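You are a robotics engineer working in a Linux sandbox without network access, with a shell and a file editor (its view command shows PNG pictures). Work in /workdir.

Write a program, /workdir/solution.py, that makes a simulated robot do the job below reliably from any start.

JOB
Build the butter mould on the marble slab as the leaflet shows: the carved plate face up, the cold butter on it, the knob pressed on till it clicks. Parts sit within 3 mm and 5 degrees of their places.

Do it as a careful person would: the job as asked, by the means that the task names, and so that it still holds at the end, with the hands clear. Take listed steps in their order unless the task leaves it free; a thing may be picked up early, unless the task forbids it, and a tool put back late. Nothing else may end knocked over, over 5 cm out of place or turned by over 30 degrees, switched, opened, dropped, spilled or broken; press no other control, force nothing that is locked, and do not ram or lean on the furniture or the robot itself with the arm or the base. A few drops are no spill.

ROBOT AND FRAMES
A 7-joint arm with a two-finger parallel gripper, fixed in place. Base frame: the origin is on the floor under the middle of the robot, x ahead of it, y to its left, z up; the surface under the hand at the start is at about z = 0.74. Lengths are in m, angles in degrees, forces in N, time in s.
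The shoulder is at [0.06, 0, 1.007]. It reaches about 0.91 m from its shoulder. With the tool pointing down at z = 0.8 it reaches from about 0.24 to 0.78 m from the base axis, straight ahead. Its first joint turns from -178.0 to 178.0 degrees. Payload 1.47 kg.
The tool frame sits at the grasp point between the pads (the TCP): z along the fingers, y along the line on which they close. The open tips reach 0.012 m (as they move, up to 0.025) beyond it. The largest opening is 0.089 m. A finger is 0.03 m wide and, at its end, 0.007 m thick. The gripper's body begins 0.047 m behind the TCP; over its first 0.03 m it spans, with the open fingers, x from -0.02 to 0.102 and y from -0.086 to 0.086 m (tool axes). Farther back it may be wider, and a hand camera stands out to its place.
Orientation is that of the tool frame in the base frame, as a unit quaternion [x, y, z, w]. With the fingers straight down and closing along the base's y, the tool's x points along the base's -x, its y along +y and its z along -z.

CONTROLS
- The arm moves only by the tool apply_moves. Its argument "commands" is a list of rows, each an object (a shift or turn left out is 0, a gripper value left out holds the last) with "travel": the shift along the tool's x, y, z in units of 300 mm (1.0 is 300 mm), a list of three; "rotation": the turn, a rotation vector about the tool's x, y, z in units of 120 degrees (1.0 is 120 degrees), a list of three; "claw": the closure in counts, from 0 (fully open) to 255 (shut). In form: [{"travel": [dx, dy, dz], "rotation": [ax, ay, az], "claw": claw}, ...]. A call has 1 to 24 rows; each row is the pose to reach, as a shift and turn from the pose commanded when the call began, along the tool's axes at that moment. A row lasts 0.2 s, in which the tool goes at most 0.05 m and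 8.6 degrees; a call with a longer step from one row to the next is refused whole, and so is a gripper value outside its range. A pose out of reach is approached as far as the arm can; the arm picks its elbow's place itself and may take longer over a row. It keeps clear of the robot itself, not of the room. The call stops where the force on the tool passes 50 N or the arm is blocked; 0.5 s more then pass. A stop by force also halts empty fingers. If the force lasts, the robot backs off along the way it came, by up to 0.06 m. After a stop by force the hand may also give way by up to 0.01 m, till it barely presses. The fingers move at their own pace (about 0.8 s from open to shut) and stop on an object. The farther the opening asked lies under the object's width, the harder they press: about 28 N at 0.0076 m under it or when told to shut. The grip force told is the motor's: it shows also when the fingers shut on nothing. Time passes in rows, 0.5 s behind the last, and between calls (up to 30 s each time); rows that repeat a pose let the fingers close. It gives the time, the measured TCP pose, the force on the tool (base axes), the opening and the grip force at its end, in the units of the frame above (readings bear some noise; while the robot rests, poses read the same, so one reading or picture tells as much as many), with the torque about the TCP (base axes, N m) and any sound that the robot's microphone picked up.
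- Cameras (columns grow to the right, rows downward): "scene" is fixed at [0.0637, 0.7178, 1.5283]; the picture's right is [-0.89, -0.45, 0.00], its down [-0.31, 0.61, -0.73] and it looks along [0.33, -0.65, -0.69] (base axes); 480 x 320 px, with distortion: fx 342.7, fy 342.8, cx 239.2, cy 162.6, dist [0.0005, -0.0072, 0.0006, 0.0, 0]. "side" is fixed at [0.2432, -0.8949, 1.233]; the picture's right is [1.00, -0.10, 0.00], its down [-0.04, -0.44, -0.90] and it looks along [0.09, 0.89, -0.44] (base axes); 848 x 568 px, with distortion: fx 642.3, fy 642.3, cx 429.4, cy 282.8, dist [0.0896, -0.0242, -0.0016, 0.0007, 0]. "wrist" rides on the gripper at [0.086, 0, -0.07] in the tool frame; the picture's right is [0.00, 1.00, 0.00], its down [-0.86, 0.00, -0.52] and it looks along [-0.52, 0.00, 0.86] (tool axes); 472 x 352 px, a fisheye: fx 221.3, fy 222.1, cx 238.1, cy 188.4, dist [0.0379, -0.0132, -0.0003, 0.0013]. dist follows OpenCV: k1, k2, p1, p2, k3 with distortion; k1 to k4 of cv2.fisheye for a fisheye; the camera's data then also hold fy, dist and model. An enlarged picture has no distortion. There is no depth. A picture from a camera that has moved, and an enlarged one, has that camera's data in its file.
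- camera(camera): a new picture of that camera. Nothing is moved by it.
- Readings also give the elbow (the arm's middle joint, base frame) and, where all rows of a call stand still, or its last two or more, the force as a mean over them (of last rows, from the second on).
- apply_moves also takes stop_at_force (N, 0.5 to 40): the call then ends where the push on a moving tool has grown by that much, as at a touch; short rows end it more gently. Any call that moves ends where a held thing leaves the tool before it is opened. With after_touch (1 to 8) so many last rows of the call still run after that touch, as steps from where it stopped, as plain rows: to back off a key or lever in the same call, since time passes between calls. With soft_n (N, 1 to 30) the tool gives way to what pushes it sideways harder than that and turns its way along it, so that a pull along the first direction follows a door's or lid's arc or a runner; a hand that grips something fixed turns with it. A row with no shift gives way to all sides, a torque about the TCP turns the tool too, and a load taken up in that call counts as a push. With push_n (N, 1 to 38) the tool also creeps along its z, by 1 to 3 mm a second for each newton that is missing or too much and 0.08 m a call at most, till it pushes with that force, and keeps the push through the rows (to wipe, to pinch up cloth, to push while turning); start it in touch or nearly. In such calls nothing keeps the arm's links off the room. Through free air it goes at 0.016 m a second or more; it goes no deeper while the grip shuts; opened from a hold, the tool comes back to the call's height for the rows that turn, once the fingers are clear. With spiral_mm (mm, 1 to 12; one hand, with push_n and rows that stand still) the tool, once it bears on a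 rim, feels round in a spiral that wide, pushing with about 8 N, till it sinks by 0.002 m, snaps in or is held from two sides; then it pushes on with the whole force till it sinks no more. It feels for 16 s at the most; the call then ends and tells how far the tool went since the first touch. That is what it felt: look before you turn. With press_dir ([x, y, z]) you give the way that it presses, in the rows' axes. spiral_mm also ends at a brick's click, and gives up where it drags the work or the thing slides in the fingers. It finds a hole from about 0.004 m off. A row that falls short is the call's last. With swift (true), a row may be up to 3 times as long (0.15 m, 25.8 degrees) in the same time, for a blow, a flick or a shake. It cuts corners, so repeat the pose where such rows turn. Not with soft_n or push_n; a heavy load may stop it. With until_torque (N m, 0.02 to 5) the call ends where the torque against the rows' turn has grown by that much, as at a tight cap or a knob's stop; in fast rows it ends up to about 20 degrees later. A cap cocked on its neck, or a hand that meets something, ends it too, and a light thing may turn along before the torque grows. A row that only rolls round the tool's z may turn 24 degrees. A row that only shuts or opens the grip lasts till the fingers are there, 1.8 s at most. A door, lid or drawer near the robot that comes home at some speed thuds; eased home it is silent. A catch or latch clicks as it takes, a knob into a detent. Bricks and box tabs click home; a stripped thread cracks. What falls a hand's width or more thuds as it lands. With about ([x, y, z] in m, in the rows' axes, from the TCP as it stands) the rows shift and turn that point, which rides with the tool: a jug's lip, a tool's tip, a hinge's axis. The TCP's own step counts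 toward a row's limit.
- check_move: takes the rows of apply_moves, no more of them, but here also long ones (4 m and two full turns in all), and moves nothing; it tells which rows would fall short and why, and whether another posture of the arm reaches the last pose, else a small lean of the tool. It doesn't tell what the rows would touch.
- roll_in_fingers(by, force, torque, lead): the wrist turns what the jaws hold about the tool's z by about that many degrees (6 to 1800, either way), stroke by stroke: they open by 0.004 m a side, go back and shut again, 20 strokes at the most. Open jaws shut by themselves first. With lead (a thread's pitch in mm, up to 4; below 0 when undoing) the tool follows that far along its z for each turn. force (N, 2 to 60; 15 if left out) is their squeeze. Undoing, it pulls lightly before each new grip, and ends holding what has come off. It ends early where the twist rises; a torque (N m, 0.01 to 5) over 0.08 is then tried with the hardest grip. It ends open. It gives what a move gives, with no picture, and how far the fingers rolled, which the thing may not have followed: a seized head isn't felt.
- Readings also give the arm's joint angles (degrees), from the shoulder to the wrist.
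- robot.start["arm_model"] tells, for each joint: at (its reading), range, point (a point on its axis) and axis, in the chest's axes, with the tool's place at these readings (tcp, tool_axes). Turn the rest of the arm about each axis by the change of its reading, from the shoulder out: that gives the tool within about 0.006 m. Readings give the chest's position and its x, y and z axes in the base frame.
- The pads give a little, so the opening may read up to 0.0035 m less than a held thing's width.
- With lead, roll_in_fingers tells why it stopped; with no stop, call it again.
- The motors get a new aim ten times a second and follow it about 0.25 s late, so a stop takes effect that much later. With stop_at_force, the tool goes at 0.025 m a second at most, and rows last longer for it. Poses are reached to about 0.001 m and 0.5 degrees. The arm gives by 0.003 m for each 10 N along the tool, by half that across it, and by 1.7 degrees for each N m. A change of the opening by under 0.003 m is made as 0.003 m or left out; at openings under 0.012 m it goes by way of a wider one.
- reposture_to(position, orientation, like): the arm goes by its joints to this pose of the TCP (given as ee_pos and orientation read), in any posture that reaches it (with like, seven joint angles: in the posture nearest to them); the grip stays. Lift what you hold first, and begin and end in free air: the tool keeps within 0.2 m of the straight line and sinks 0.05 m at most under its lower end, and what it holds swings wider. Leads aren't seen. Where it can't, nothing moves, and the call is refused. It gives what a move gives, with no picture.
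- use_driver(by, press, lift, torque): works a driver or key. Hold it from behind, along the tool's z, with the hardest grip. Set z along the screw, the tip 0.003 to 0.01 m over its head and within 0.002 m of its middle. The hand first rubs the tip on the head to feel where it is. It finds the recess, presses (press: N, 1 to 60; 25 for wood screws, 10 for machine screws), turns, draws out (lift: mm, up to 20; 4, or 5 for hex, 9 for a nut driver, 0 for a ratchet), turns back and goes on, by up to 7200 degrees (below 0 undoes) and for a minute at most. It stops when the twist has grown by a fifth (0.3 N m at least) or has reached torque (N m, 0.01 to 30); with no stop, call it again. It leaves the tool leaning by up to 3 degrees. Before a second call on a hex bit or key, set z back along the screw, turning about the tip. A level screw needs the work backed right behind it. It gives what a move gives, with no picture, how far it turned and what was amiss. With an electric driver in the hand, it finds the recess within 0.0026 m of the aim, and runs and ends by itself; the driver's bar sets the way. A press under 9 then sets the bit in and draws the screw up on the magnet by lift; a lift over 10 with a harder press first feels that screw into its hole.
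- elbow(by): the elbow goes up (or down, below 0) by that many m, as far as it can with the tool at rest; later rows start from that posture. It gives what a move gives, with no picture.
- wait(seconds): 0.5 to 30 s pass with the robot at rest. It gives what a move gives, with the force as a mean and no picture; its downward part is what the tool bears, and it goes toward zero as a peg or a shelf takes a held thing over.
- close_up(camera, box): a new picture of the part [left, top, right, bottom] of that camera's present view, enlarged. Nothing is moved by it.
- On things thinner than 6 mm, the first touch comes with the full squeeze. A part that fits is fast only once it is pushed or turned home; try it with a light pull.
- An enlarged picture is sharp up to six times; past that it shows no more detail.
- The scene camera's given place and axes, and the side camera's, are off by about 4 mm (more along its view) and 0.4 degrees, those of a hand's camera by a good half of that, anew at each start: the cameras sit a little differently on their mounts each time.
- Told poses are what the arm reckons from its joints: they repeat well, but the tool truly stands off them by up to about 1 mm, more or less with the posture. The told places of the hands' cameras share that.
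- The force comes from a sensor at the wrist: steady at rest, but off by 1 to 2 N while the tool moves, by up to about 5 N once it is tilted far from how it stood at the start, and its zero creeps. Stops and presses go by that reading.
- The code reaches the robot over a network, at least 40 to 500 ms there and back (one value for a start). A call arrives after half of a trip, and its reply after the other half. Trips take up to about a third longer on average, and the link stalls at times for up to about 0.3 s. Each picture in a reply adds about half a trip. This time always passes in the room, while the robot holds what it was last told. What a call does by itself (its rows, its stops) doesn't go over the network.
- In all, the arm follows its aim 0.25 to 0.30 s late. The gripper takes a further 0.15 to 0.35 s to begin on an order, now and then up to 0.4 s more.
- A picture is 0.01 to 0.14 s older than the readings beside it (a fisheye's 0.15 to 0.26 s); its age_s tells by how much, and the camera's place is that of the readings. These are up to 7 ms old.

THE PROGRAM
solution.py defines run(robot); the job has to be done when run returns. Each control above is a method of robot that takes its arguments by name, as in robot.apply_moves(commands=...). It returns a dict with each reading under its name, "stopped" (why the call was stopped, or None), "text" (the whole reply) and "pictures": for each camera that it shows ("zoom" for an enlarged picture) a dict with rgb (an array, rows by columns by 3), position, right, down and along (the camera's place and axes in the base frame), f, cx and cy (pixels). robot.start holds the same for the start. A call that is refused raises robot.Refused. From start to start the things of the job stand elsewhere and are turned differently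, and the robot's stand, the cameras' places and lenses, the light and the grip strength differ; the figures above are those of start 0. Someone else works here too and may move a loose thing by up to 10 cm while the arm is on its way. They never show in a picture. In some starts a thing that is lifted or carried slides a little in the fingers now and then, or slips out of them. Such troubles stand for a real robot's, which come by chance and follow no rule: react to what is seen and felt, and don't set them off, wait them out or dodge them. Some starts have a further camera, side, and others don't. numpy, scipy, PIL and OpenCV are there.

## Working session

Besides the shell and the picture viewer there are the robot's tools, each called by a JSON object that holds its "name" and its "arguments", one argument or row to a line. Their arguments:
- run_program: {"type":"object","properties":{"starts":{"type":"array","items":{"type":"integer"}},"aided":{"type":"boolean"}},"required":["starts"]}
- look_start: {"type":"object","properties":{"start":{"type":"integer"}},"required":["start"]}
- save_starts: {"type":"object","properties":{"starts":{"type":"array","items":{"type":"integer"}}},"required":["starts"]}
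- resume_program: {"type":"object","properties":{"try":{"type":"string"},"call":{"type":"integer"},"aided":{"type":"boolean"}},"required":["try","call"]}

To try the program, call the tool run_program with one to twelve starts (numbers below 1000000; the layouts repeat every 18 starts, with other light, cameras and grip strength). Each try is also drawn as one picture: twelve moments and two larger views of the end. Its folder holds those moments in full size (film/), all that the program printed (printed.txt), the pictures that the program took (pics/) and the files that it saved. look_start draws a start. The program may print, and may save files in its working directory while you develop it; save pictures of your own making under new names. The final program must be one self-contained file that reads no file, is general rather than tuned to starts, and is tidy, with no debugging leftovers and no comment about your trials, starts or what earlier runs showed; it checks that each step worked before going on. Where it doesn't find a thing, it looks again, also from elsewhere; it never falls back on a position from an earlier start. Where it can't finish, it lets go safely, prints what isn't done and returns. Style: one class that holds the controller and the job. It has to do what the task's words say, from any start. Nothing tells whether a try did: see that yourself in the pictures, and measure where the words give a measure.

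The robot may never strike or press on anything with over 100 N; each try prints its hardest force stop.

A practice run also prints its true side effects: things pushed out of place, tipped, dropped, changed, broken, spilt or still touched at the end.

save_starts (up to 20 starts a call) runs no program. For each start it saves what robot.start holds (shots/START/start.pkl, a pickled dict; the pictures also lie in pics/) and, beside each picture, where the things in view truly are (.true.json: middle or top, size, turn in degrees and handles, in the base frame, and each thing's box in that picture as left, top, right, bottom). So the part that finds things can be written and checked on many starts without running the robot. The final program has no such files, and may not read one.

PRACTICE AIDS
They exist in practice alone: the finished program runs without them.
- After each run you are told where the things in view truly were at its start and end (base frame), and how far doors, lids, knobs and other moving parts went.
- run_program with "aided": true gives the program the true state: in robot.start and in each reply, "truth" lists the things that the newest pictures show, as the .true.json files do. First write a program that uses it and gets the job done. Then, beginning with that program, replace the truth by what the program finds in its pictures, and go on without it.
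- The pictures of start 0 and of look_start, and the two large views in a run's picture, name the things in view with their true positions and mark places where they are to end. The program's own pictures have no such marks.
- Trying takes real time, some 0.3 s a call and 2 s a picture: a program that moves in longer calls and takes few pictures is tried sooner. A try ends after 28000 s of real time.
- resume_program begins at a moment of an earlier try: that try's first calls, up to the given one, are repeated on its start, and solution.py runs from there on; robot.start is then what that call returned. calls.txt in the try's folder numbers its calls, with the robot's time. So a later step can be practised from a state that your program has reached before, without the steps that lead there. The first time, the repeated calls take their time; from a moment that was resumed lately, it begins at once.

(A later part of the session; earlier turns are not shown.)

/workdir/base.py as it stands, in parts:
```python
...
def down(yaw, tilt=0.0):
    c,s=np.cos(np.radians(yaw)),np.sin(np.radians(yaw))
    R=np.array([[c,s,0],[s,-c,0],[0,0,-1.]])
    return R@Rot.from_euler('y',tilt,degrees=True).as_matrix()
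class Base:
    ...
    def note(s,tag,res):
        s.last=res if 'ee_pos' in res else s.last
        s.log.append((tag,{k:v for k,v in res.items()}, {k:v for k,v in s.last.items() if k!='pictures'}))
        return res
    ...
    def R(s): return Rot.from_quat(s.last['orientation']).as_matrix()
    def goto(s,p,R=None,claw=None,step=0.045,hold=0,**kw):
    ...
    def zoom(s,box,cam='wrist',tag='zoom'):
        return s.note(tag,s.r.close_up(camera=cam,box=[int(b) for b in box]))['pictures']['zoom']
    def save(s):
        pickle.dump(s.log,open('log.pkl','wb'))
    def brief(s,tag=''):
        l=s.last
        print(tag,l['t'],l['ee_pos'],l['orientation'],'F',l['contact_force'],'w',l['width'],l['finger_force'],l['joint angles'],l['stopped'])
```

```bash
cd /workdir; cat base.py > solution.py; cat >> solution.py <<'EOF'
def run(robot):
    b=Base(robot)
    def err(tag,p,R):
        print(tag,'t',b.last['t'],'dp',np.round((b.p-p)*1000,2),'dw',np.round(Rot.from_matrix(b.R@R.T).as_rotvec(degrees=True),2),b.last['contact_force'])
    try:
        b.goto([0.40,-0.05,1.0],down(90))
        p=np.array([0.45,-0.1,0.95]);R=down(60)
        for k in range(5):
            b.goto(p,R); err('iter',p,R)
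        b.note('w',robot.wait(seconds=1)); err('wait',p,R)
        for k in range(6):
            b.note('m',robot.apply_moves(commands=[dict(travel=[0.0003/.3,0,0])])); err('x+.3',p,R)
        for k in range(6):
            b.note('m',robot.apply_moves(commands=[dict(travel=[-0.0003/.3,0,0])])); err('x-.3',p,R)
        for k in range(4):
            b.note('m',robot.apply_moves(commands=[dict(rotation=[0,0,0.15/120])])); err('rz+.15',p,R)
        for k in range(4):
            b.note('m',robot.apply_moves(commands=[dict(rotation=[0,0,-0.15/120])])); err('rz-.15',p,R)
        for k in range(3):
            b.note('m',robot.apply_moves(commands=[dict(travel=[0,0,0.03/.3])])); err('z down',p,R)
            b.note('m',robot.apply_moves(commands=[dict(travel=[0,0,0])]*3)); err('still',p,R)
            b.note('m',robot.apply_moves(commands=[dict(travel=[0,0,-0.03/.3])])); err('z up',p,R)
            b.note('m',robot.apply_moves(commands=[dict(travel=[0,0,0])]*3)); err('still',p,R)
        for k in range(6):
            b.note('m',robot.apply_moves(commands=[dict(travel=[0,0,0.005/.3])])); err('z down5',p,R)
        for k in range(3):
            r=b.note('c',robot.camera(camera='wrist'))['pictures']['wrist']
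            print(b.R.T@(r['position']-b.p), b.R.T@r['along'], b.R.T@r['right'],r['age_s'])
    finally:
        b.save()
EOF
```

```text
(no output)
```

{"name": "run_program", "arguments": {
  "starts": [18]
}}

```text
start 18: the program ran to its end; ended at 60 s after 48 calls; force stops 0; side effects: none; picture: runs/004_start18/film.png
truly, at the start (base frame, m): marble slab middle [0.471, 0.11, 0.761], turned 80.0 degrees; grooved side middle [0.311, 0.238, 0.773], turned 108.0 degrees; end board middle [0.624, 0.295, 0.773], turned -79.0 degrees; brass staple middle [0.555, -0.271, 0.752], turned -127.0 degrees; grooved side middle [0.519, 0.47, 0.773], turned 9.0 degrees; end board middle [0.543, 0.372, 0.773], turned -54.0 degrees; brass staple middle [0.287, -0.132, 0.752], turned -89.0 degrees; carved plate middle [0.505, -0.132, 0.746], turned 128.0 degrees; cold butter middle [0.342, -0.404, 0.765], turned 58.0 degrees; pressing block middle [0.304, 0.046, 0.756], turned -73.0 degrees; wooden knob middle [0.279, -0.06, 0.757], turned -127.0 degrees
truly, at the end (base frame, m): marble slab middle [0.471, 0.11, 0.761], turned 80.0 degrees; grooved side middle [0.311, 0.238, 0.773], turned 108.0 degrees; end board middle [0.624, 0.295, 0.773], turned -79.0 degrees; brass staple middle [0.555, -0.271, 0.752], turned -127.0 degrees; grooved side middle [0.519, 0.47, 0.773], turned 9.0 degrees; end board middle [0.543, 0.372, 0.773], turned -54.0 degrees; brass staple middle [0.287, -0.132, 0.752], turned -89.0 degrees; carved plate middle [0.505, -0.132, 0.746], turned 128.0 degrees; cold butter middle [0.342, -0.404, 0.765], turned 58.0 degrees; pressing block middle [0.304, 0.046, 0.756], turned -73.0 degrees; wooden knob middle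 [0.279, -0.06, 0.757], turned -127.0 degrees; staple rest middle [0.46, -0.26, 0.751], turned -90.0 degrees; leaflet middle [0.708, 0.04, 0.873], turned -84.0 degrees; butter tile middle [0.335, -0.319, 0.743], turned -86.0 degrees
.1, 0.2, 0.0]
x-.3 t 23.6 dp [ 0.2  0.3 -0.7] dw [ 0.06 -0.1  -0.1 ] [0.0, 0.0, -0.1]
x-.3 t 24.6 dp [ 0.2  0.4 -0.7] dw [ 0.06 -0.1  -0.1 ] [0.1, 0.1, -0.1]
rz+.15 t 25.7 dp [ 0.2  0.4 -0.7] dw [ 0.06 -0.1  -0.1 ] [0.0, 0.0, 0.0]
rz+.15 t 26.9 dp [ 0.2  0.4 -0.7] dw [ 0.06 -0.1  -0.1 ] [-0.1, 0.1, 0.0]
rz+.15 t 28.0 dp [ 0.2  0.4 -0.7] dw [ 0.06 -0.1  -0.67] [0.2, 0.1, -0.1]
rz+.15 t 29.1 dp [ 0.2  0.4 -0.7] dw [ 0.16 -0.04 -0.57] [0.1, 0.0, -0.2]
rz-.15 t 30.2 dp [ 0.2  0.4 -0.7] dw [ 0.16 -0.04 -0.57] [0.0, 0.0, -0.2]
rz-.15 t 31.3 dp [ 0.2  0.4 -0.7] dw [ 0.16 -0.04 -0.57] [0.2, 0.2, -0.3]
rz-.15 t 32.4 dp [ 0.2  0.4 -0.7] dw [ 0.06 -0.1  -0.1 ] [0.1, 0.0, -0.2]
rz-.15 t 33.6 dp [ 0.2  0.4 -0.7] dw [ 0.06 -0.1  -0.1 ] [0.1, -0.1, -0.2]
z down t 34.7 dp [ -0.1   0.4 -29.9] dw [ 0.1   0.06 -0.1 ] [0.0, 0.1, -0.5]
still t 36.2 dp [ -0.1   0.5 -29.7] dw [ 0.06 -0.1  -0.1 ] [-0.1, 0.0, -0.1]
z up t 37.3 dp [-0.1  0.5 -0.4] dw [ 0.06 -0.1  -0.16] [0.1, -0.1, -0.1]
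still t 38.9 dp [-0.1  0.5 -0.6] dw [ 0.06 -0.1  -0.1 ] [0.2, 0.2, -0.1]
z down t 40.0 dp [  0.2   0.6 -30.3] dw [ 0.06 -0.1  -0.1 ] [0.0, 0.0, -0.2]
still t 41.5 dp [  0.    0.7 -30.4] dw [ 0.06 -0.1  -0.1 ] [0.1, 0.0, 0.1]
z up t 43.5 dp [ 0.4  0.5 -1. ] dw [ 0.06 -0.1  -0.1 ] [0.1, -0.1, -0.1]
still t 45.8 dp [0.  0.6 0. ] dw [ 0.06 -0.1  -0.1 ] [-0.2, 0.0, -0.1]
z down t 46.9 dp [  0.3   0.6 -30.1] dw [ 0.06 -0.1  -0.1 ] [0.2, 0.1, 0.0]
still t 48.5 dp [  0.1   0.7 -30.2] dw [ 0.06 -0.1  -0.1 ] [0.0, -0.1, 0.1]
z up t 49.6 dp [-0.4  0.6 -0.2] dw [ 0.06 -0.1  -0.16] [0.2, 0.1, 0.1]
still t 51.1 dp [-0.3  0.6 -0.2] dw [ 0.06 -0.1  -0.1 ] [0.2, 0.0, 0.0]
z down5 t 52.3 dp [-0.1  0.7 -5.6] dw [ 0.06 -0.1  -0.1 ] [0.3, 0.1, 0.0]
z down5 t 53.4 dp [  0.6   0.7 -10. ] dw [ 0.06 -0.1  -0.1 ] [0.1, 0.0, 0.2]
z down5 t 54.5 dp [  0.2   0.8 -15.1] dw [ 0.06 -0.1  -0.1 ] [-0.1, 0.1, -0.3]
z down5 t 55.7 dp [  0.6   0.7 -20.5] dw [ 0.06 -0.1  -0.1 ] [0.1, 0.1, 0.3]
z down5 t 56.8 dp [ -0.1   0.1 -25.2] dw [ 0.06 -0.1  -0.1 ] [-0.1, -0.2, 0.1]
z down5 t 57.9 dp [  0.4  -0.1 -30.1] dw [ 0.06 -0.1  -0.1 ] [0.0, 0.2, 0.2]
[ 0.08510702 -0.00087459 -0.07065346] [-0.51744261 -0.00103829  0.85570353] [-2.78509006e-04  9.99963307e-01  1.09852366e-03] 0.223
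[ 0.08519371 -0.00092464 -0.07075336] [-0.51739246 -0.00095177  0.8557037 ] [-1.91818675e-04  9.99913259e-01  9.98623766e-04] 0.225
[ 0.08519371 -0.00092464 -0.07075336] [-0.51747897 -0.00090163  0.8557036 ] [-1.91818675e-04  9.99913259e-01  9.98623766e-04] 0.224
```

```bash
cd /workdir; head -17 runs/004_start18/printed.txt | cut -c1-100; python3 - <<'EOF'
import pickle
L=pickle.load(open('runs/004_start18/log.pkl','rb'))
for t,r,l in L[2:22]: print(l['joint angles'],l['orientation'])
EOF
```

```text
iter t 5.0 dp [-0.5  0.  -0.6] dw [-0.31  0.08  0.1 ] [-0.3, -0.1, -0.1]
iter t 6.1 dp [0.5 0.5 0.3] dw [-0.26 -0.02  0.1 ] [0.0, -0.1, 0.0]
iter t 7.3 dp [-0.7  0.   0.1] dw [ 0.31 -0.08  0.1 ] [0.0, 0.1, -0.4]
iter t 8.4 dp [ 0.2 -0.3  0.3] dw [ 0.    0.   -0.16] [0.0, -0.2, -0.2]
iter t 9.5 dp [0.4 0.6 0.3] dw [ 0.06 -0.1  -0.1 ] [-0.1, 0.1, -0.1]
wait t 11.3 dp [0.4 0.5 0.4] dw [ 0.06 -0.1  -0.1 ] [0.0, 0.1, -0.3]
x+.3 t 12.4 dp [0.4 0.5 0.4] dw [ 0.06 -0.1  -0.1 ] [-0.1, 0.1, -0.4]
x+.3 t 13.5 dp [0.4 0.5 0.4] dw [ 0.06 -0.1  -0.1 ] [-0.2, 0.2, -0.2]
x+.3 t 14.6 dp [0.4 0.5 0.4] dw [ 0.06 -0.1  -0.1 ] [0.0, 0.1, -0.2]
x+.3 t 15.8 dp [ 0.6  1.3 -0.7] dw [ 0.06 -0.1  -0.1 ] [0.0, 0.0, -0.2]
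x+.3 t 16.9 dp [ 0.6  1.3 -0.7] dw [ 0.06 -0.1  -0.1 ] [0.1, 0.0, 0.0]
x+.3 t 18.0 dp [ 0.7  2.4 -0.7] dw [ 0.06 -0.1  -0.1 ] [0.2, 0.1, -0.2]
x-.3 t 19.1 dp [ 0.7  2.3 -0.7] dw [ 0.06 -0.1  -0.1 ] [0.1, 0.1, -0.1]
x-.3 t 20.2 dp [ 0.5  1.3 -0.4] dw [ 0.06 -0.1  -0.1 ] [0.3, 0.2, 0.0]
x-.3 t 21.3 dp [ 0.5  1.4 -0.4] dw [ 0.06 -0.1  -0.1 ] [0.1, 0.1, 0.0]
x-.3 t 22.5 dp [ 0.5  1.4 -0.4] dw [ 0.06 -0.1  -0.1 ] [0.1, 0.2, 0.0]
x-.3 t 23.6 dp [ 0.2  0.3 -0.7] dw [ 0.06 -0.1  -0.1 ] [0.0, 0.0, -0.1]
[6.6, -12.4, -19.7, 132.1, -5.1, 59.6, -70.2] [0.866, 0.501, -0.001, 0.002]
[6.6, -12.6, -20.0, 132.3, -4.6, 59.6, -70.8] [0.866, 0.501, 0.002, -0.002]
[6.5, -12.4, -19.9, 132.2, -4.8, 59.5, -70.3] [0.867, 0.499, 0.0, 0.0]
[6.6, -12.4, -19.8, 132.2, -4.8, 59.5, -70.3] [0.866, 0.499, 0.001, 0.0]
[6.6, -12.4, -19.8, 132.2, -4.8, 59.5, -70.3] [0.866, 0.499, 0.001, 0.0]
[6.6, -12.4, -19.8, 132.2, -4.8, 59.5, -70.3] [0.866, 0.499, 0.001, 0.0]
[6.6, -12.4, -19.8, 132.2, -4.8, 59.5, -70.3] [0.866, 0.499, 0.001, 0.0]
[6.6, -12.4, -19.8, 132.2, -4.8, 59.5, -70.3] [0.866, 0.499, 0.001, 0.0]
[6.6, -12.3, -19.8, 132.3, -4.7, 59.4, -70.2] [0.866, 0.499, 0.001, 0.0]
[6.6, -12.3, -19.8, 132.3, -4.7, 59.4, -70.2] [0.866, 0.499, 0.001, 0.0]
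[6.7, -12.3, -19.7, 132.3, -4.7, 59.4, -70.1] [0.866, 0.499, 0.001, 0.0]
[6.7, -12.3, -19.7, 132.3, -4.7, 59.4, -70.1] [0.866, 0.499, 0.001, 0.0]
[6.6, -12.3, -19.8, 132.3, -4.7, 59.4, -70.2] [0.866, 0.499, 0.001, 0.0]
[6.6, -12.3, -19.8, 132.3, -4.7, 59.4, -70.2] [0.866, 0.499, 0.001, 0.0]
[6.6, -12.3, -19.8, 132.3, -4.7, 59.4, -70.2] [0.866, 0.499, 0.001, 0.0]
[6.6, -12.3, -19.9, 132.2, -4.7, 59.4, -70.3] [0.866, 0.499, 0.001, 0.0]
[6.6, -12.3, -19.9, 132.2, -4.7, 59.4, -70.3] [0.866, 0.499, 0.001, 0.0]
[6.6, -12.3, -19.9, 132.2, -4.7, 59.4, -70.3] [0.866, 0.499, 0.001, 0.0]
[6.6, -12.3, -19.9, 132.2, -4.7, 59.4, -70.3] [0.866, 0.499, 0.001, 0.0]
[6.5, -12.3, -19.8, 132.2, -4.7, 59.4, -69.8] [0.869, 0.495, 0.001, 0.0]
```

```bash
cd /workdir; cat >> base.py <<'EOF'
    def setup(s):
        w=s.r.start['pictures']['wrist']; s.lens=w
        s.cR=s.R.T@np.array([w['right'],w['down'],w['along']]).T; s.cp=s.R.T@(w['position']-s.p)
    def fish(s,P):
        Q=(np.atleast_2d(P)-(s.p+s.R@s.cp))@(s.R@s.cR)
        r=np.hypot(Q[:,0],Q[:,1]); th=np.arctan2(r,Q[:,2]); k=s.lens['dist']
        td=th*(1+k[0]*th**2+k[1]*th**4+k[2]*th**6+k[3]*th**8)
        return np.c_[s.lens['cx']+s.lens['f']*td*Q[:,0]/r, s.lens['cy']+s.lens['fy']*td*Q[:,1]/r]
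    def zoom_at(s,P,m=4,tag='zoom'):
        u=s.fish(P); lo=np.maximum(u.min(0)-m,0); hi=np.minimum(u.max(0)+m,[472,352])
        return s.zoom([lo[0],lo[1],hi[0],hi[1]],tag=tag)
def corners(t):
    R=Rot.from_euler('z',t['yaw'],degrees=True).as_matrix()
    return np.array([[a,b,c] for a in(-.5,.5) for b in(-.5,.5) for c in (-.5,.5)])*t['size']@R.T+t['centre']
EOF
cat base.py > solution.py; cat >> solution.py <<'EOF'
def run(robot):
    b=Base(robot); b.setup()
    T=robot.start['truth']
    try:
        def get(n,k=0): return [t for t in T if t['name']==n][k]
        b.goto([0.40,0.1,1.05],down(100))
        sl=get('marble slab'); c=np.array(sl['centre'])
        for yaw in (80,0,-100,-140):
            R=down(yaw)
            b.goto([c[0]-0.03*R[0,0],c[1]-0.03*R[1,0],0.93],R); b.brief()
            b.zoom_at(corners(sl),tag='slab')
            b.zoom_at(corners(dict(sl,size=[.17,.09,.042])),tag='pins')
            b.note('raw',robot.camera(camera='wrist'))
        for n,k,yaws in (('grooved side',0,(18,108)),('grooved side',1,(99,9)),('end board',1,(36,-54)),('pressing block',0,(17,-73)),('wooden knob',0,(0,-90)),('brass staple',1,(-89,1)),('carved plate',0,(-52,-142)),('cold butter',0,(-32,-122))):
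            t=get(n,k); c=np.array(t['centre'])
            for yaw in yaws:
                R=down(yaw)
                b.goto([c[0]-0.02*R[0,0],c[1]-0.02*R[1,0],t['foot_top_z'][1]+0.09],R); b.brief(n)
                b.zoom_at(corners(t),tag=n)
            b.goto(b.p+[0,0,0.05])
    finally:
        b.save()
EOF
```

```text
(no output)
```

{"name": "run_program", "arguments": {
  "starts": [0],
  "aided": true
}}

```text
start 0: the program ran to its end; ended at 71 s after 57 calls; force stops 0; side effects: none; picture: runs/005_start0/film.png
truly, at the start (base frame, m): marble slab middle [0.471, 0.11, 0.761], turned 80.0 degrees; grooved side middle [0.311, 0.238, 0.773], turned 108.0 degrees; end board middle [0.624, 0.295, 0.773], turned -79.0 degrees; brass staple middle [0.555, -0.271, 0.752], turned -127.0 degrees; grooved side middle [0.519, 0.47, 0.773], turned 9.0 degrees; end board middle [0.543, 0.372, 0.773], turned -54.0 degrees; brass staple middle [0.287, -0.132, 0.752], turned -89.0 degrees; carved plate middle [0.505, -0.132, 0.746], turned 128.0 degrees; cold butter middle [0.342, -0.404, 0.765], turned 58.0 degrees; pressing block middle [0.304, 0.046, 0.756], turned -73.0 degrees; wooden knob middle [0.279, -0.06, 0.757], turned -127.0 degrees; leaflet middle [0.708, 0.04, 0.873], turned -84.0 degrees
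truly, at the end (base frame, m): marble slab middle [0.471, 0.11, 0.761], turned 80.0 degrees; grooved side middle [0.311, 0.238, 0.773], turned 108.0 degrees; end board middle [0.624, 0.295, 0.773], turned -79.0 degrees; brass staple middle [0.555, -0.271, 0.752], turned -127.0 degrees; grooved side middle [0.519, 0.47, 0.773], turned 9.0 degrees; end board middle [0.543, 0.372, 0.773], turned -54.0 degrees; brass staple middle [0.287, -0.132, 0.752], turned -89.0 degrees; carved plate middle [0.505, -0.132, 0.746], turned 128.0 degrees; cold butter middle [0.342, -0.404, 0.765], turned 58.0 degrees; pressing block middle [0.304, 0.046, 0.756], turned -73.0 degrees; wooden knob middle [0.279, -0.06, 0.757], turned -127.0 degrees; butter tile middle [0.335, -0.319, 0.743], turned -86.0 degrees; staple rest middle [0.46, -0.26, 0.751], turned -90.0 degrees
8] None
grooved side 18.9 [0.2914, 0.2317, 0.8961] [0.988, 0.157, 0.002, -0.002] F [-0.2, 0.0, 0.2] w 0.0888 0.2 [59.6, -23.5, -14.5, 151.7, -7.3, 51.0, 32.8] None
grooved side 22.0 [0.3167, 0.2187, 0.8964] [0.586, 0.81, 0.0, -0.004] F [-0.1, 0.1, 0.1] w 0.0888 0.1 [74.9, -24.4, -34.0, 149.2, -16.4, 52.6, -54.7] None
grooved side 26.0 [0.5221, 0.4509, 0.8966] [0.649, 0.76, 0.0, 0.001] F [0.0, -0.2, 0.0] w 0.0888 0.0 [64.7, 42.4, -31.0, 73.4, 21.6, 69.9, -65.9] None
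grooved side 30.0 [0.4991, 0.4665, 0.8954] [0.997, 0.081, -0.001, 0.0] F [0.1, -0.2, 0.1] w 0.0888 0.1 [76.5, 46.5, -46.5, 74.5, 33.5, 72.8, 20.1] None
end board 32.7 [0.5265, 0.3606, 0.8959] [0.951, 0.308, -0.002, -0.001] F [-0.2, -0.3, -0.1] w 0.0888 0.2 [73.6, 35.0, -46.0, 91.8, 27.2, 65.2, -15.0] None
end board 35.9 [0.5309, 0.3889, 0.8964] [0.891, -0.455, 0.003, 0.0] F [0.0, 0.2, 0.1] w 0.0888 0.1 [80.8, 46.2, -59.4, 84.7, 40.5, 72.1, 70.9] None
pressing block 39.7 [0.2845, 0.0409, 0.8628] [0.989, 0.15, 0.002, -0.003] F [0.0, 0.5, -0.2] w 0.0888 0.0 [153.3, 55.4, -139.0, 169.4, 37.5, 63.6, -36.4] None
pressing block 42.9 [0.2986, 0.0646, 0.8622] [0.802, -0.597, 0.0, 0.001] F [0.1, 0.2, -0.1] w 0.0888 0.2 [146.2, 56.5, -128.2, 164.9, 45.4, 66.6, 52.4] None
wooden knob 46.7 [0.2588, -0.0602, 0.8647] [1.0, 0.002, -0.003, 0.002] F [-0.3, 0.1, -0.2] w 0.0888 0.1 [138.4, 56.7, -150.9, 173.0, 26.7, 63.1, -37.8] None
wooden knob 49.9 [0.2792, -0.04, 0.8637] [-0.703, 0.711, -0.001, -0.001] F [-0.1, 0.1, -0.1] w 0.0888 0.1 [138.5, 54.1, -144.6, 170.6, 32.0, 61.9, 55.3] None
brass staple 52.4 [0.2866, -0.1122, 0.8546] [0.714, -0.7, -0.004, 0.001] F [-0.4, 0.0, -0.2] w 0.0888 0.2 [128.2, 38.9, -151.2, 167.0, 22.8, 51.1, 45.3] None
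brass staple 55.5 [0.2672, -0.1327, 0.855] [1.0, 0.009, 0.003, 0.001] F [0.1, 0.2, 0.0] w 0.0888 0.0 [122.4, 41.9, -151.4, 168.6, 24.2, 51.8, -51.9] None
carved plate 58.9 [0.4928, -0.1155, 0.8416] [0.9, -0.435, -0.002, 0.001] F [0.2, 0.1, 0.1] w 0.0888 0.0 [104.5, -14.1, -118.6, 130.8, -18.0, 44.1, 50.0] None
carved plate 62.1 [0.5211, -0.1202, 0.8423] [-0.322, 0.947, -0.001, 0.0] F [-0.1, 0.0, 0.0] w 0.0888 0.1 [121.2, -15.9, -134.5, 124.9, -16.3, 45.0, 139.7] None
cold butter 66.7 [0.3262, -0.3934, 0.881] [0.962, -0.272, 0.002, -0.002] F [-0.5, -0.2, 0.0] w 0.0888 0.1 [90.1, -8.6, -145.2, 123.3, -6.0, 49.8, -19.9] None
cold butter 70.0 [0.3524, -0.3874, 0.8809] [-0.482, 0.876, 0.0, -0.001] F [-0.2, 0.3, 0.1] w 0.0888 0.1 [97.2, -10.3, -149.1, 121.0, -7.0, 50.3, 74.5] None
```

```bash
cd /workdir; python3 - <<'EOF'
import pickle,cv2,numpy as np
L=pickle.load(open('runs/005_start0/log.pkl','rb'))
Z=[(t,r['pictures']['zoom']) for t,r,l in L if 'zoom' in r.get('pictures',{})]
print([(t,z['f'],z['rgb'].shape) for t,z in Z])
ims=[z['rgb'][...,::-1] for t,z in Z]
sel=[1,3,8,9,10,12,14,16,17,18,20,22]
cv2.imwrite('v/a.png',np.vstack([np.hstack([ims[i] for i in sel[4*j:4*j+4]]) for j in range(3)]))
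EOF
```

```text
[('slab', 347.6, (472, 472, 3)), ('pins', 528.8, (472, 472, 3)), ('slab', 290.8, (472, 472, 3)), ('pins', 490.6, (472, 472, 3)), ('slab', 345.1, (472, 472, 3)), ('pins', 532.6, (472, 472, 3)), ('slab', 253.8, (472, 472, 3)), ('pins', 450.0, (472, 472, 3)), ('grooved side', 405.8, (472, 472, 3)), ('grooved side', 420.7, (472, 472, 3)), ('grooved side', 407.9, (472, 472, 3)), ('grooved side', 415.0, (472, 472, 3)), ('end board', 1069.2, (472, 472, 3)), ('end board', 1165.6, (472, 472, 3)), ('pressing block', 680.0, (472, 472, 3)), ('pressing block', 742.9, (472, 472, 3)), ('wooden knob', 1328.4, (472, 472, 3)), ('wooden knob', 1350.0, (472, 472, 3)), ('brass staple', 826.8, (472, 472, 3)), ('brass staple', 862.0, (472, 472, 3)), ('carved plate', 748.9, (472, 472, 3)), ('carved plate', 688.5, (472, 472, 3)), ('cold butter', 722.8, (472, 472, 3)), ('cold butter', 766.2, (472, 472, 3))]
```

View /workdir/v/a.png

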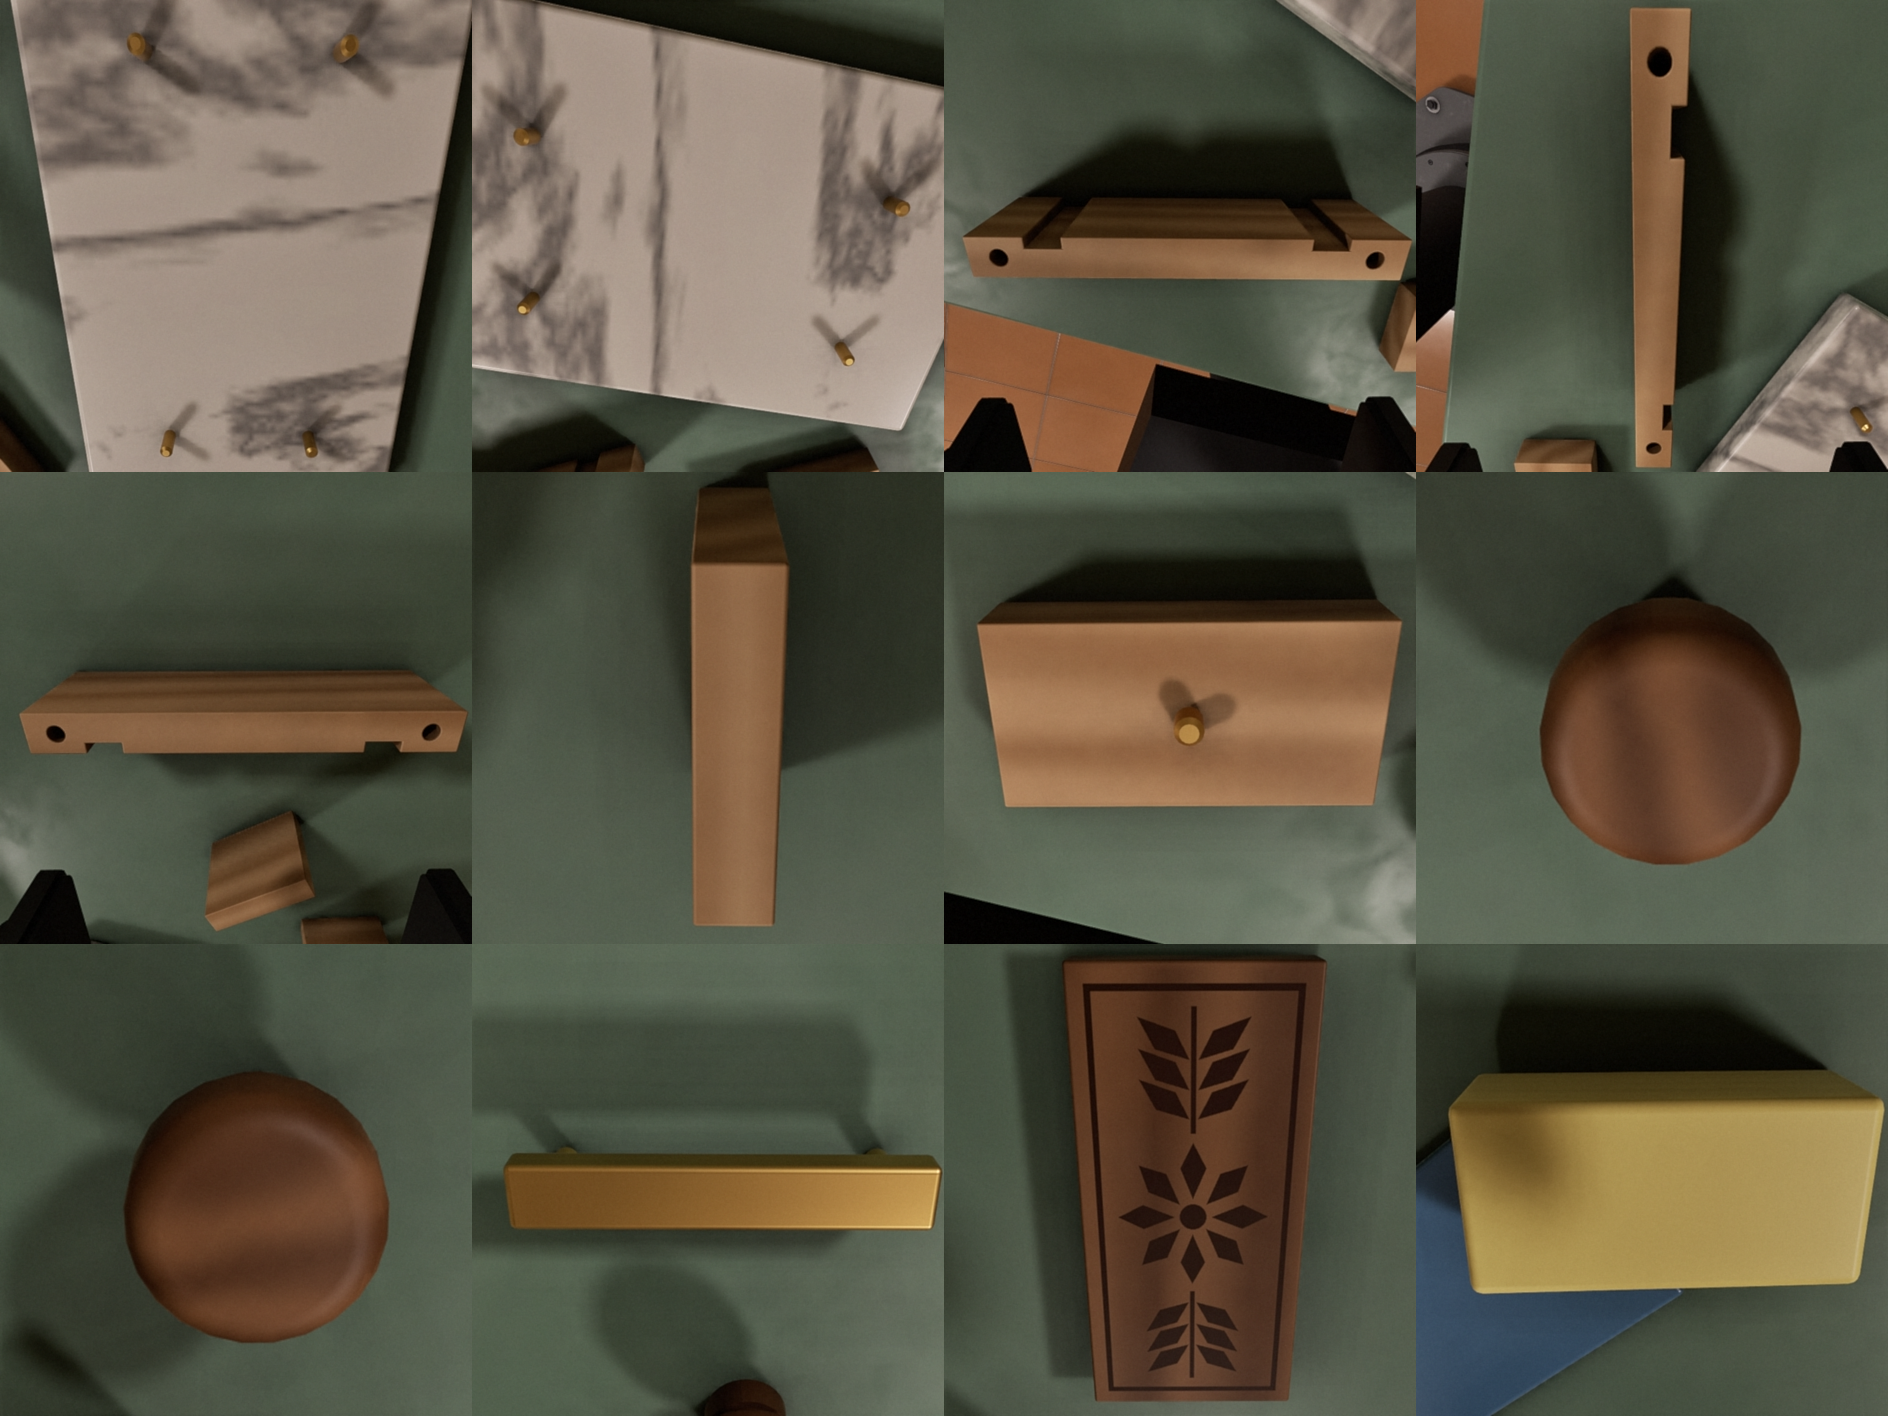

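```bash
cd /workdir; cat > meas.py <<'EOF'
import pickle,cv2,numpy as np
from scipy.optimize import least_squares
from scipy.spatial.transform import Rotation as Rot
L=pickle.load(open('runs/005_start0/log.pkl','rb'))
Z=[r['pictures']['zoom'] for t,r,l in L if 'zoom' in r.get('pictures',{})]
def proj(z,P):
    Q=(P-z['position'])@np.array([z['right'],z['down'],z['along']]).T
    return np.stack([z['cx']+z['f']*Q[...,0]/Q[...,2],z['cy']+z['f']*Q[...,1]/Q[...,2]],-1)
def back(z,u,h):
    d=z['along']+z['right']*(u[0]-z['cx'])/z['f']+z['down']*(u[1]-z['cy'])/z['f']
    return z['position']+d*(h-z['position'][2])/d[2]
def rect(z,c,yaw,w,h,res=0.0001):
    R=Rot.from_euler('z',yaw,degrees=True).as_matrix()
    X,Y=np.meshgrid(np.arange(-w/2,w/2,res),-np.arange(-h/2,h/2,res))
    P=np.stack([X,Y,0*X],-1)@R.T+c
    u=proj(z,P).astype(np.float32)
    return cv2.remap(z['rgb'],u[...,0],u[...,1],cv2.INTER_CUBIC)
if __name__=='__main__':
  for i,c,yaw in ((8,[.311,.238,.806],108),(9,[.311,.238,.806],108),(10,[.519,.47,.806],9),(11,[.519,.47,.806],9)):
    im=rect(Z[i],c,yaw,.2,.04).astype(float); g=im[...,0]
    m=(g>0.55*np.percentile(g[150:250,300:1700],50)).astype(np.uint8)
    n,lab,st,ce=cv2.connectedComponentsWithStats(1-m)
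    for k in range(1,n):
        if 2000<st[k,4]<9000 and st[k,2]<100: print(i,'hole',(ce[k]/10-[100,20]).round(2),'d',2*np.sqrt(st[k,4]/np.pi)/10)
    for row in (120,130,270,280):
        p=g[row-2:row+3].mean(0); d=np.gradient(cv2.GaussianBlur(p[None],(0,0),2)[0])
        pk=[k for k in range(5,len(d)-5) if abs(d[k])>3 and abs(d[k])==np.abs(d[k-5:k+6]).max()]
        print('  row',row/10-20,[round(k/10-100,1) for k in pk])
    for col in (230,400,1000,1600,1770):
        p=g[:,col-5:col+5].mean(1); d=np.gradient(cv2.GaussianBlur(p[None],(0,0),2)[0])
        pk=[k for k in range(5,len(d)-5) if abs(d[k])>2 and abs(d[k])==np.abs(d[k-5:k+6]).max()]
        print('  col',col/10-100,[round(k/10-20,1) for k in pk])
EOF
python3 meas.py
python3 - <<'EOF'
import cv2,numpy as np
a=cv2.imread('runs/002_start0/pics/007_zoom.png')
p=[a[365:560,270:500],a[250:420,300:500],a[260:330,590:790]]
ims=[cv2.resize(x,None,fx=3,fy=3,interpolation=cv2.INTER_CUBIC) for x in p]
H=max(i.shape[0] for i in ims)
cv2.imwrite('v/a.png',np.hstack([np.pad(i,((0,H-i.shape[0]),(0,0),(0,0))) for i in ims]))
print(open('runs/002_start0/pics/007_zoom.json').read())
EOF
```

```text
8 hole [-80.06   0.41] d 7.398416589255072
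8 hole [78.48  1.07] d 7.769445721278582
8 hole [98.59 15.38] d 5.968688504327384
  row -8.0 [-93.2]
  row -7.0 [-99.5, -93.2]
  row 7.0 [-95.4, -93.2, -68.6, -67.2, -53.0, 51.3, 67.0, 91.3]
  row 8.0 [-95.1, -93.2, -68.6, -66.9, -53.0, 51.3, 67.1, 91.3]
  col -77.0 [-8.6, -2.0, 2.6, 9.3]
  col -60.0 [-8.5, 4.5, 12.0, 16.2]
  col 0.0 [-8.3, 9.7]
  col 60.0 [-8.0, 5.0, 15.4]
  col 77.0 [-8.0, -2.4, 4.7, 10.0, 18.9]
9 hole [-78.14   0.71] d 7.174752594594648
9 hole [80.58  1.87] d 7.665507484147919
  row -8.0 [-94.6, -91.1, 95.4]
  row -7.0 [-94.6, -91.2, 93.4, 95.4]
  row 7.0 [-94.6, -91.3, -66.6, -63.7, -51.2, 53.5, 69.0, 93.6, 95.4]
  row 8.0 [-94.5, -91.3, -66.5, -61.6, -51.2, 53.6, 69.0, 93.5, 95.4]
  col -77.0 [-8.4, -2.8, 4.3, 9.6]
  col -60.0 [-8.2, 5.0, 9.0]
  col 0.0 [-7.8, 10.5]
  col 60.0 [-7.4, 5.9]
  col 77.0 [-7.2, 0.4, 3.5, 10.9, 12.6]
10 hole [80.52 -1.26] d 7.370829761556659
10 hole [-78.06  -0.6 ] d 7.606313490303026
  row -8.0 [-99.3, -91.1, 93.4, 95.9]
  row -7.0 [-91.0, 93.5, 96.2]
  row 7.0 [-91.0, -66.6, -65.4, -50.8, 53.5, 68.8, 93.7]
  row 8.0 [-91.0, -66.9, -50.7, 53.4, 69.2]
  col -77.0 [-18.4, -9.8, -4.2, 1.6, 3.1, 8.1]
  col -60.0 [-9.8, 3.4]
  col 0.0 [-10.1, 8.1]
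  col 60.0 [-10.4, 2.9]
  col 77.0 [-19.3, -10.6, -2.6, 0.4, 7.9]
11 hole [7.981e+01 3.000e-02] d 7.549185520461521
11 hole [-78.19   0.72] d 7.4609672895557795
  row -8.0 [-95.2, -90.9, 92.7, 95.0]
  row -7.0 [-95.2, -91.1, 92.7, 95.0]
  row 7.0 [-95.1, -91.1, -66.8, -51.0, 52.8, 68.5, 92.8, 95.1]
  row 8.0 [-95.1, -91.1, -66.8, -51.0, 52.8, 68.4, 92.8, 95.1]
  col -77.0 [-8.3, -2.8, 4.3, 9.6]
  col -60.0 [-8.4, 4.9, 9.0]
  col 0.0 [-8.7, 9.5]
  col 60.0 [-9.0, 4.3]
  col 77.0 [-9.0, -2.5, 2.4, 9.1]
{"position": [0.2432, -0.8949, 1.233], "right": [0.9953, -0.0966, 0.0], "down": [-0.0423, -0.4358, -0.899], "along": [0.0869, 0.8948, -0.4379], "f": 2044.3, "cx": 453.8, "cy": 294.4, "age_s": 0.054}
```

View /workdir/v/a.png

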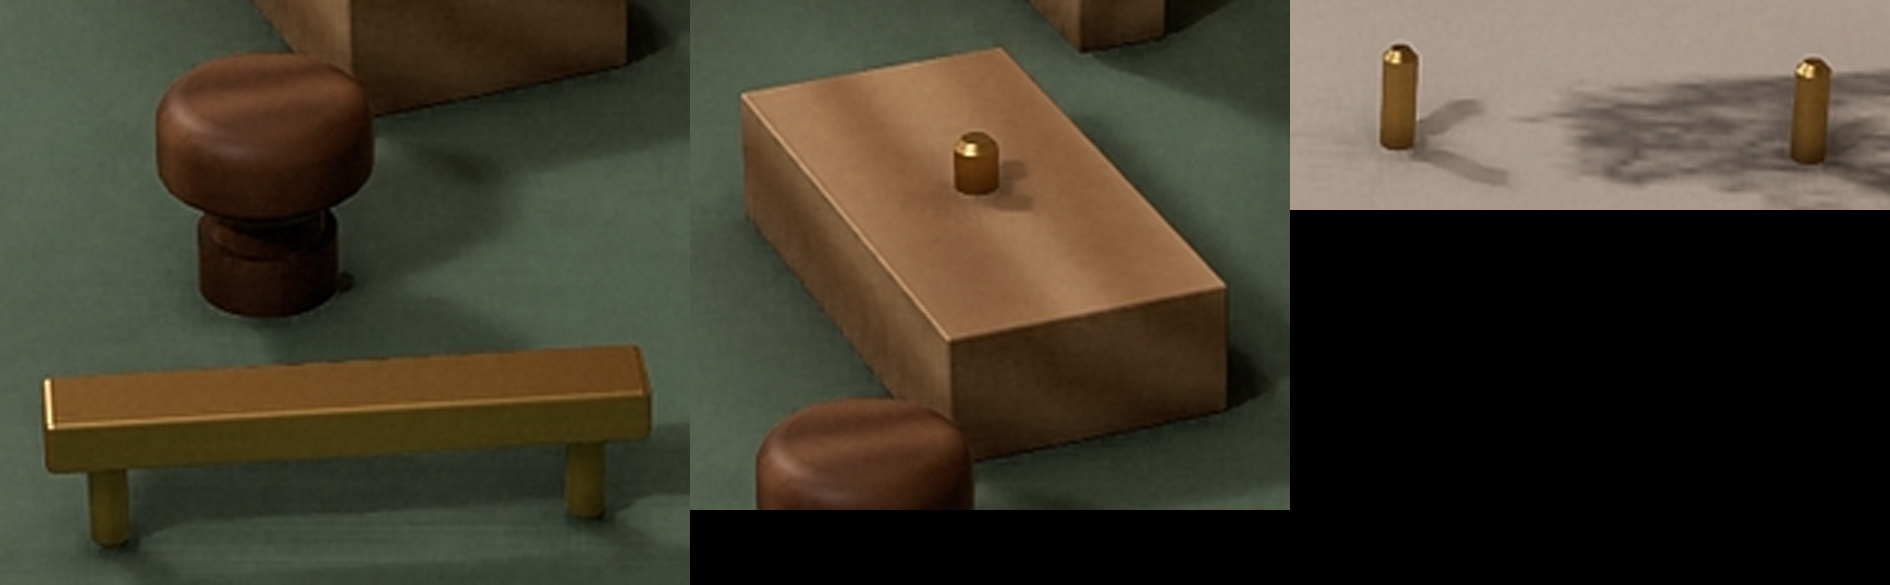

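```bash
cd /workdir; cat >> base.py <<'EOF'
def fk(m,q):
    R=np.eye(3); t=np.zeros(3); ax=[]; pt=[]
    for a,p,d in zip(np.array(m['axis']),np.array(m['point']),np.radians(np.array(q)-m['at'])):
        ax.append(R@a); pt.append(R@p+t)
        Q=Rot.from_rotvec(a/np.linalg.norm(a)*d).as_matrix()
        t=R@(p-Q@p)+t; R=R@Q
    return R@m['tcp']+t, R@np.array(m['tool_axes']).T, np.array(ax), np.array(pt)
def ik(m,chest,p,R):
    p=np.array(p)-chest
    az=np.degrees(np.arctan2(p[1],p[0]-0.06)); yaw=np.degrees(np.arctan2(R[1,1],R[0,1]))+90
    q=np.array([az,10,0,110,0,60,(az-yaw+180)%360-180.])
    free=[0,1,3,4,5,6]
    for _ in range(60):
        x,Q,ax,pt=fk(m,q)
        e=np.r_[p-x,0.2*Rot.from_matrix(R@Q.T).as_rotvec()]
        if np.linalg.norm(e)<2e-4: return q
        J=np.c_[np.cross(ax,x-pt),0.2*ax].T[:,free]
        d=np.degrees(J.T@np.linalg.solve(J@J.T+1e-4*np.eye(6),e))
        q[free]+=d*min(1,20/np.abs(d).max())
    return None
EOF
cat base.py > solution.py; cat >> solution.py <<'EOF'
def run(robot):
    b=Base(robot); b.setup()
    T=robot.start['truth']; m=robot.start['arm_model']; chest=np.array(robot.start['chest position'])
    try:
        az0=45 if robot.start['ee_pos'][0]<0.1 else 0
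        b.goto([b.p[0],b.p[1],1.08])
        first=True
        for r,azs in ((0.57,(-57,-38,-19,0,19,38,57)),(0.32,(56,28,0,-28,-56))):
            for az in azs:
                az+=az0
                R=down(az+90,12); cam=np.array([0.06+r*np.cos(np.radians(az)),r*np.sin(np.radians(az)),1.15])
                p=cam-R@b.cp
                q=ik(m,chest,p,R)
                if first:
                    print(q.round(1))
                    b.note('rep',robot.reposture_to(position=list(p),orientation=list(Rot.from_matrix(R).as_quat()),like=list(q))); first=False
                    b.brief()
                else: b.goto(p,R)
                b.note('raw',robot.camera(camera='wrist'))
        b.brief(); print(q.round(1))
        b.log.append(('start',robot.start,None))
    finally:
        b.save()
EOF
python3 -c "
from base import *
print(down(90,12))"
```

```text
[[ 5.98942664e-17  1.00000000e+00  1.27309193e-17]
 [ 9.78147601e-01 -6.12323400e-17  2.07911691e-01]
 [ 2.07911691e-01  0.00000000e+00 -9.78147601e-01]]
```

{"name": "run_program", "arguments": {
  "starts": [19],
  "aided": true
}}

```text
start 19: the program ran to its end; ended at 25 s after 25 calls; force stops 0; side effects: none; picture: runs/006_start19/film.png
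truly, at the start (base frame, m): marble slab middle [0.253, 0.358, 0.761], turned 126.0 degrees; grooved side middle [0.009, 0.518, 0.773], turned -60.0 degrees; end board middle [0.118, 0.72, 0.773], turned -6.0 degrees; brass staple middle [0.41, 0.435, 0.752], turned 176.0 degrees; grooved side middle [0.231, 0.617, 0.773], turned -137.0 degrees; end board middle [0.089, 0.644, 0.773], turned -58.0 degrees; brass staple middle [0.661, 0.308, 0.752], turned 57.0 degrees; carved plate middle [0.382, 0.118, 0.746], turned 142.0 degrees; cold butter middle [0.553, 0.098, 0.767], turned -150.0 degrees; pressing block middle [0.34, 0.573, 0.756], turned 114.0 degrees; wooden knob middle [0.512, 0.388, 0.757], turned -157.0 degrees; butter tile middle [0.53, 0.124, 0.743], turned -57.0 degrees; staple rest middle [0.58, 0.212, 0.751], turned -45.0 degrees
truly, at the end (base frame, m): marble slab middle [0.253, 0.358, 0.761], turned 126.0 degrees; grooved side middle [0.009, 0.518, 0.773], turned -60.0 degrees; end board middle [0.118, 0.72, 0.773], turned -6.0 degrees; brass staple middle [0.41, 0.435, 0.752], turned 176.0 degrees; grooved side middle [0.231, 0.617, 0.773], turned -137.0 degrees; end board middle [0.089, 0.644, 0.773], turned -58.0 degrees; brass staple middle [0.661, 0.308, 0.752], turned 57.0 degrees; carved plate middle [0.382, 0.118, 0.746], turned 142.0 degrees; cold butter middle [0.553, 0.098, 0.767], turned -150.0 degrees; pressing block middle [0.34, 0.573, 0.756], turned 114.0 degrees; wooden knob middle [0.512, 0.388, 0.757], turned -157.0 degrees
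[ -68.8   22.     0.    72.7   11.8   87.8 -102.5]
 4.3 [0.3135, -0.5149, 1.0641] [0.953, 0.284, 0.101, -0.031] F [-0.1, -0.1, -0.2] w 0.0888 0.0 [-68.2, 22.3, -0.8, 72.2, 12.1, 88.3, -102.8] None
 25.0 [0.1818, -0.3036, 1.0635] [0.951, 0.292, 0.1, -0.031] F [0.1, 0.7, 0.1] w 0.0888 0.0 [-55.2, -28.0, -16.4, 126.6, 4.0, 83.5, -104.2] None
[ -76.2  -26.8    0.   126.5   11.3   84.6 -111.7]
```

```bash
cd /workdir; sed -i 's/az0=45 if .*/az0=float(np.median([np.degrees(np.arctan2(t["centre"][1],t["centre"][0]-.06)) for t in T if t["name"]=="marble slab"])); az0=45 if az0>35 else 0/; s/print(q.round(1))$/pass/; s/^ *b.brief()$//' solution.py; tail -24 solution.py | head -8
```

```text
    return None
def run(robot):
    b=Base(robot); b.setup()
    T=robot.start['truth']; m=robot.start['arm_model']; chest=np.array(robot.start['chest position'])
    try:
        az0=float(np.median([np.degrees(np.arctan2(t["centre"][1],t["centre"][0]-.06)) for t in T if t["name"]=="marble slab"])); az0=45 if az0>35 else 0
        b.goto([b.p[0],b.p[1],1.08])
        first=True
```

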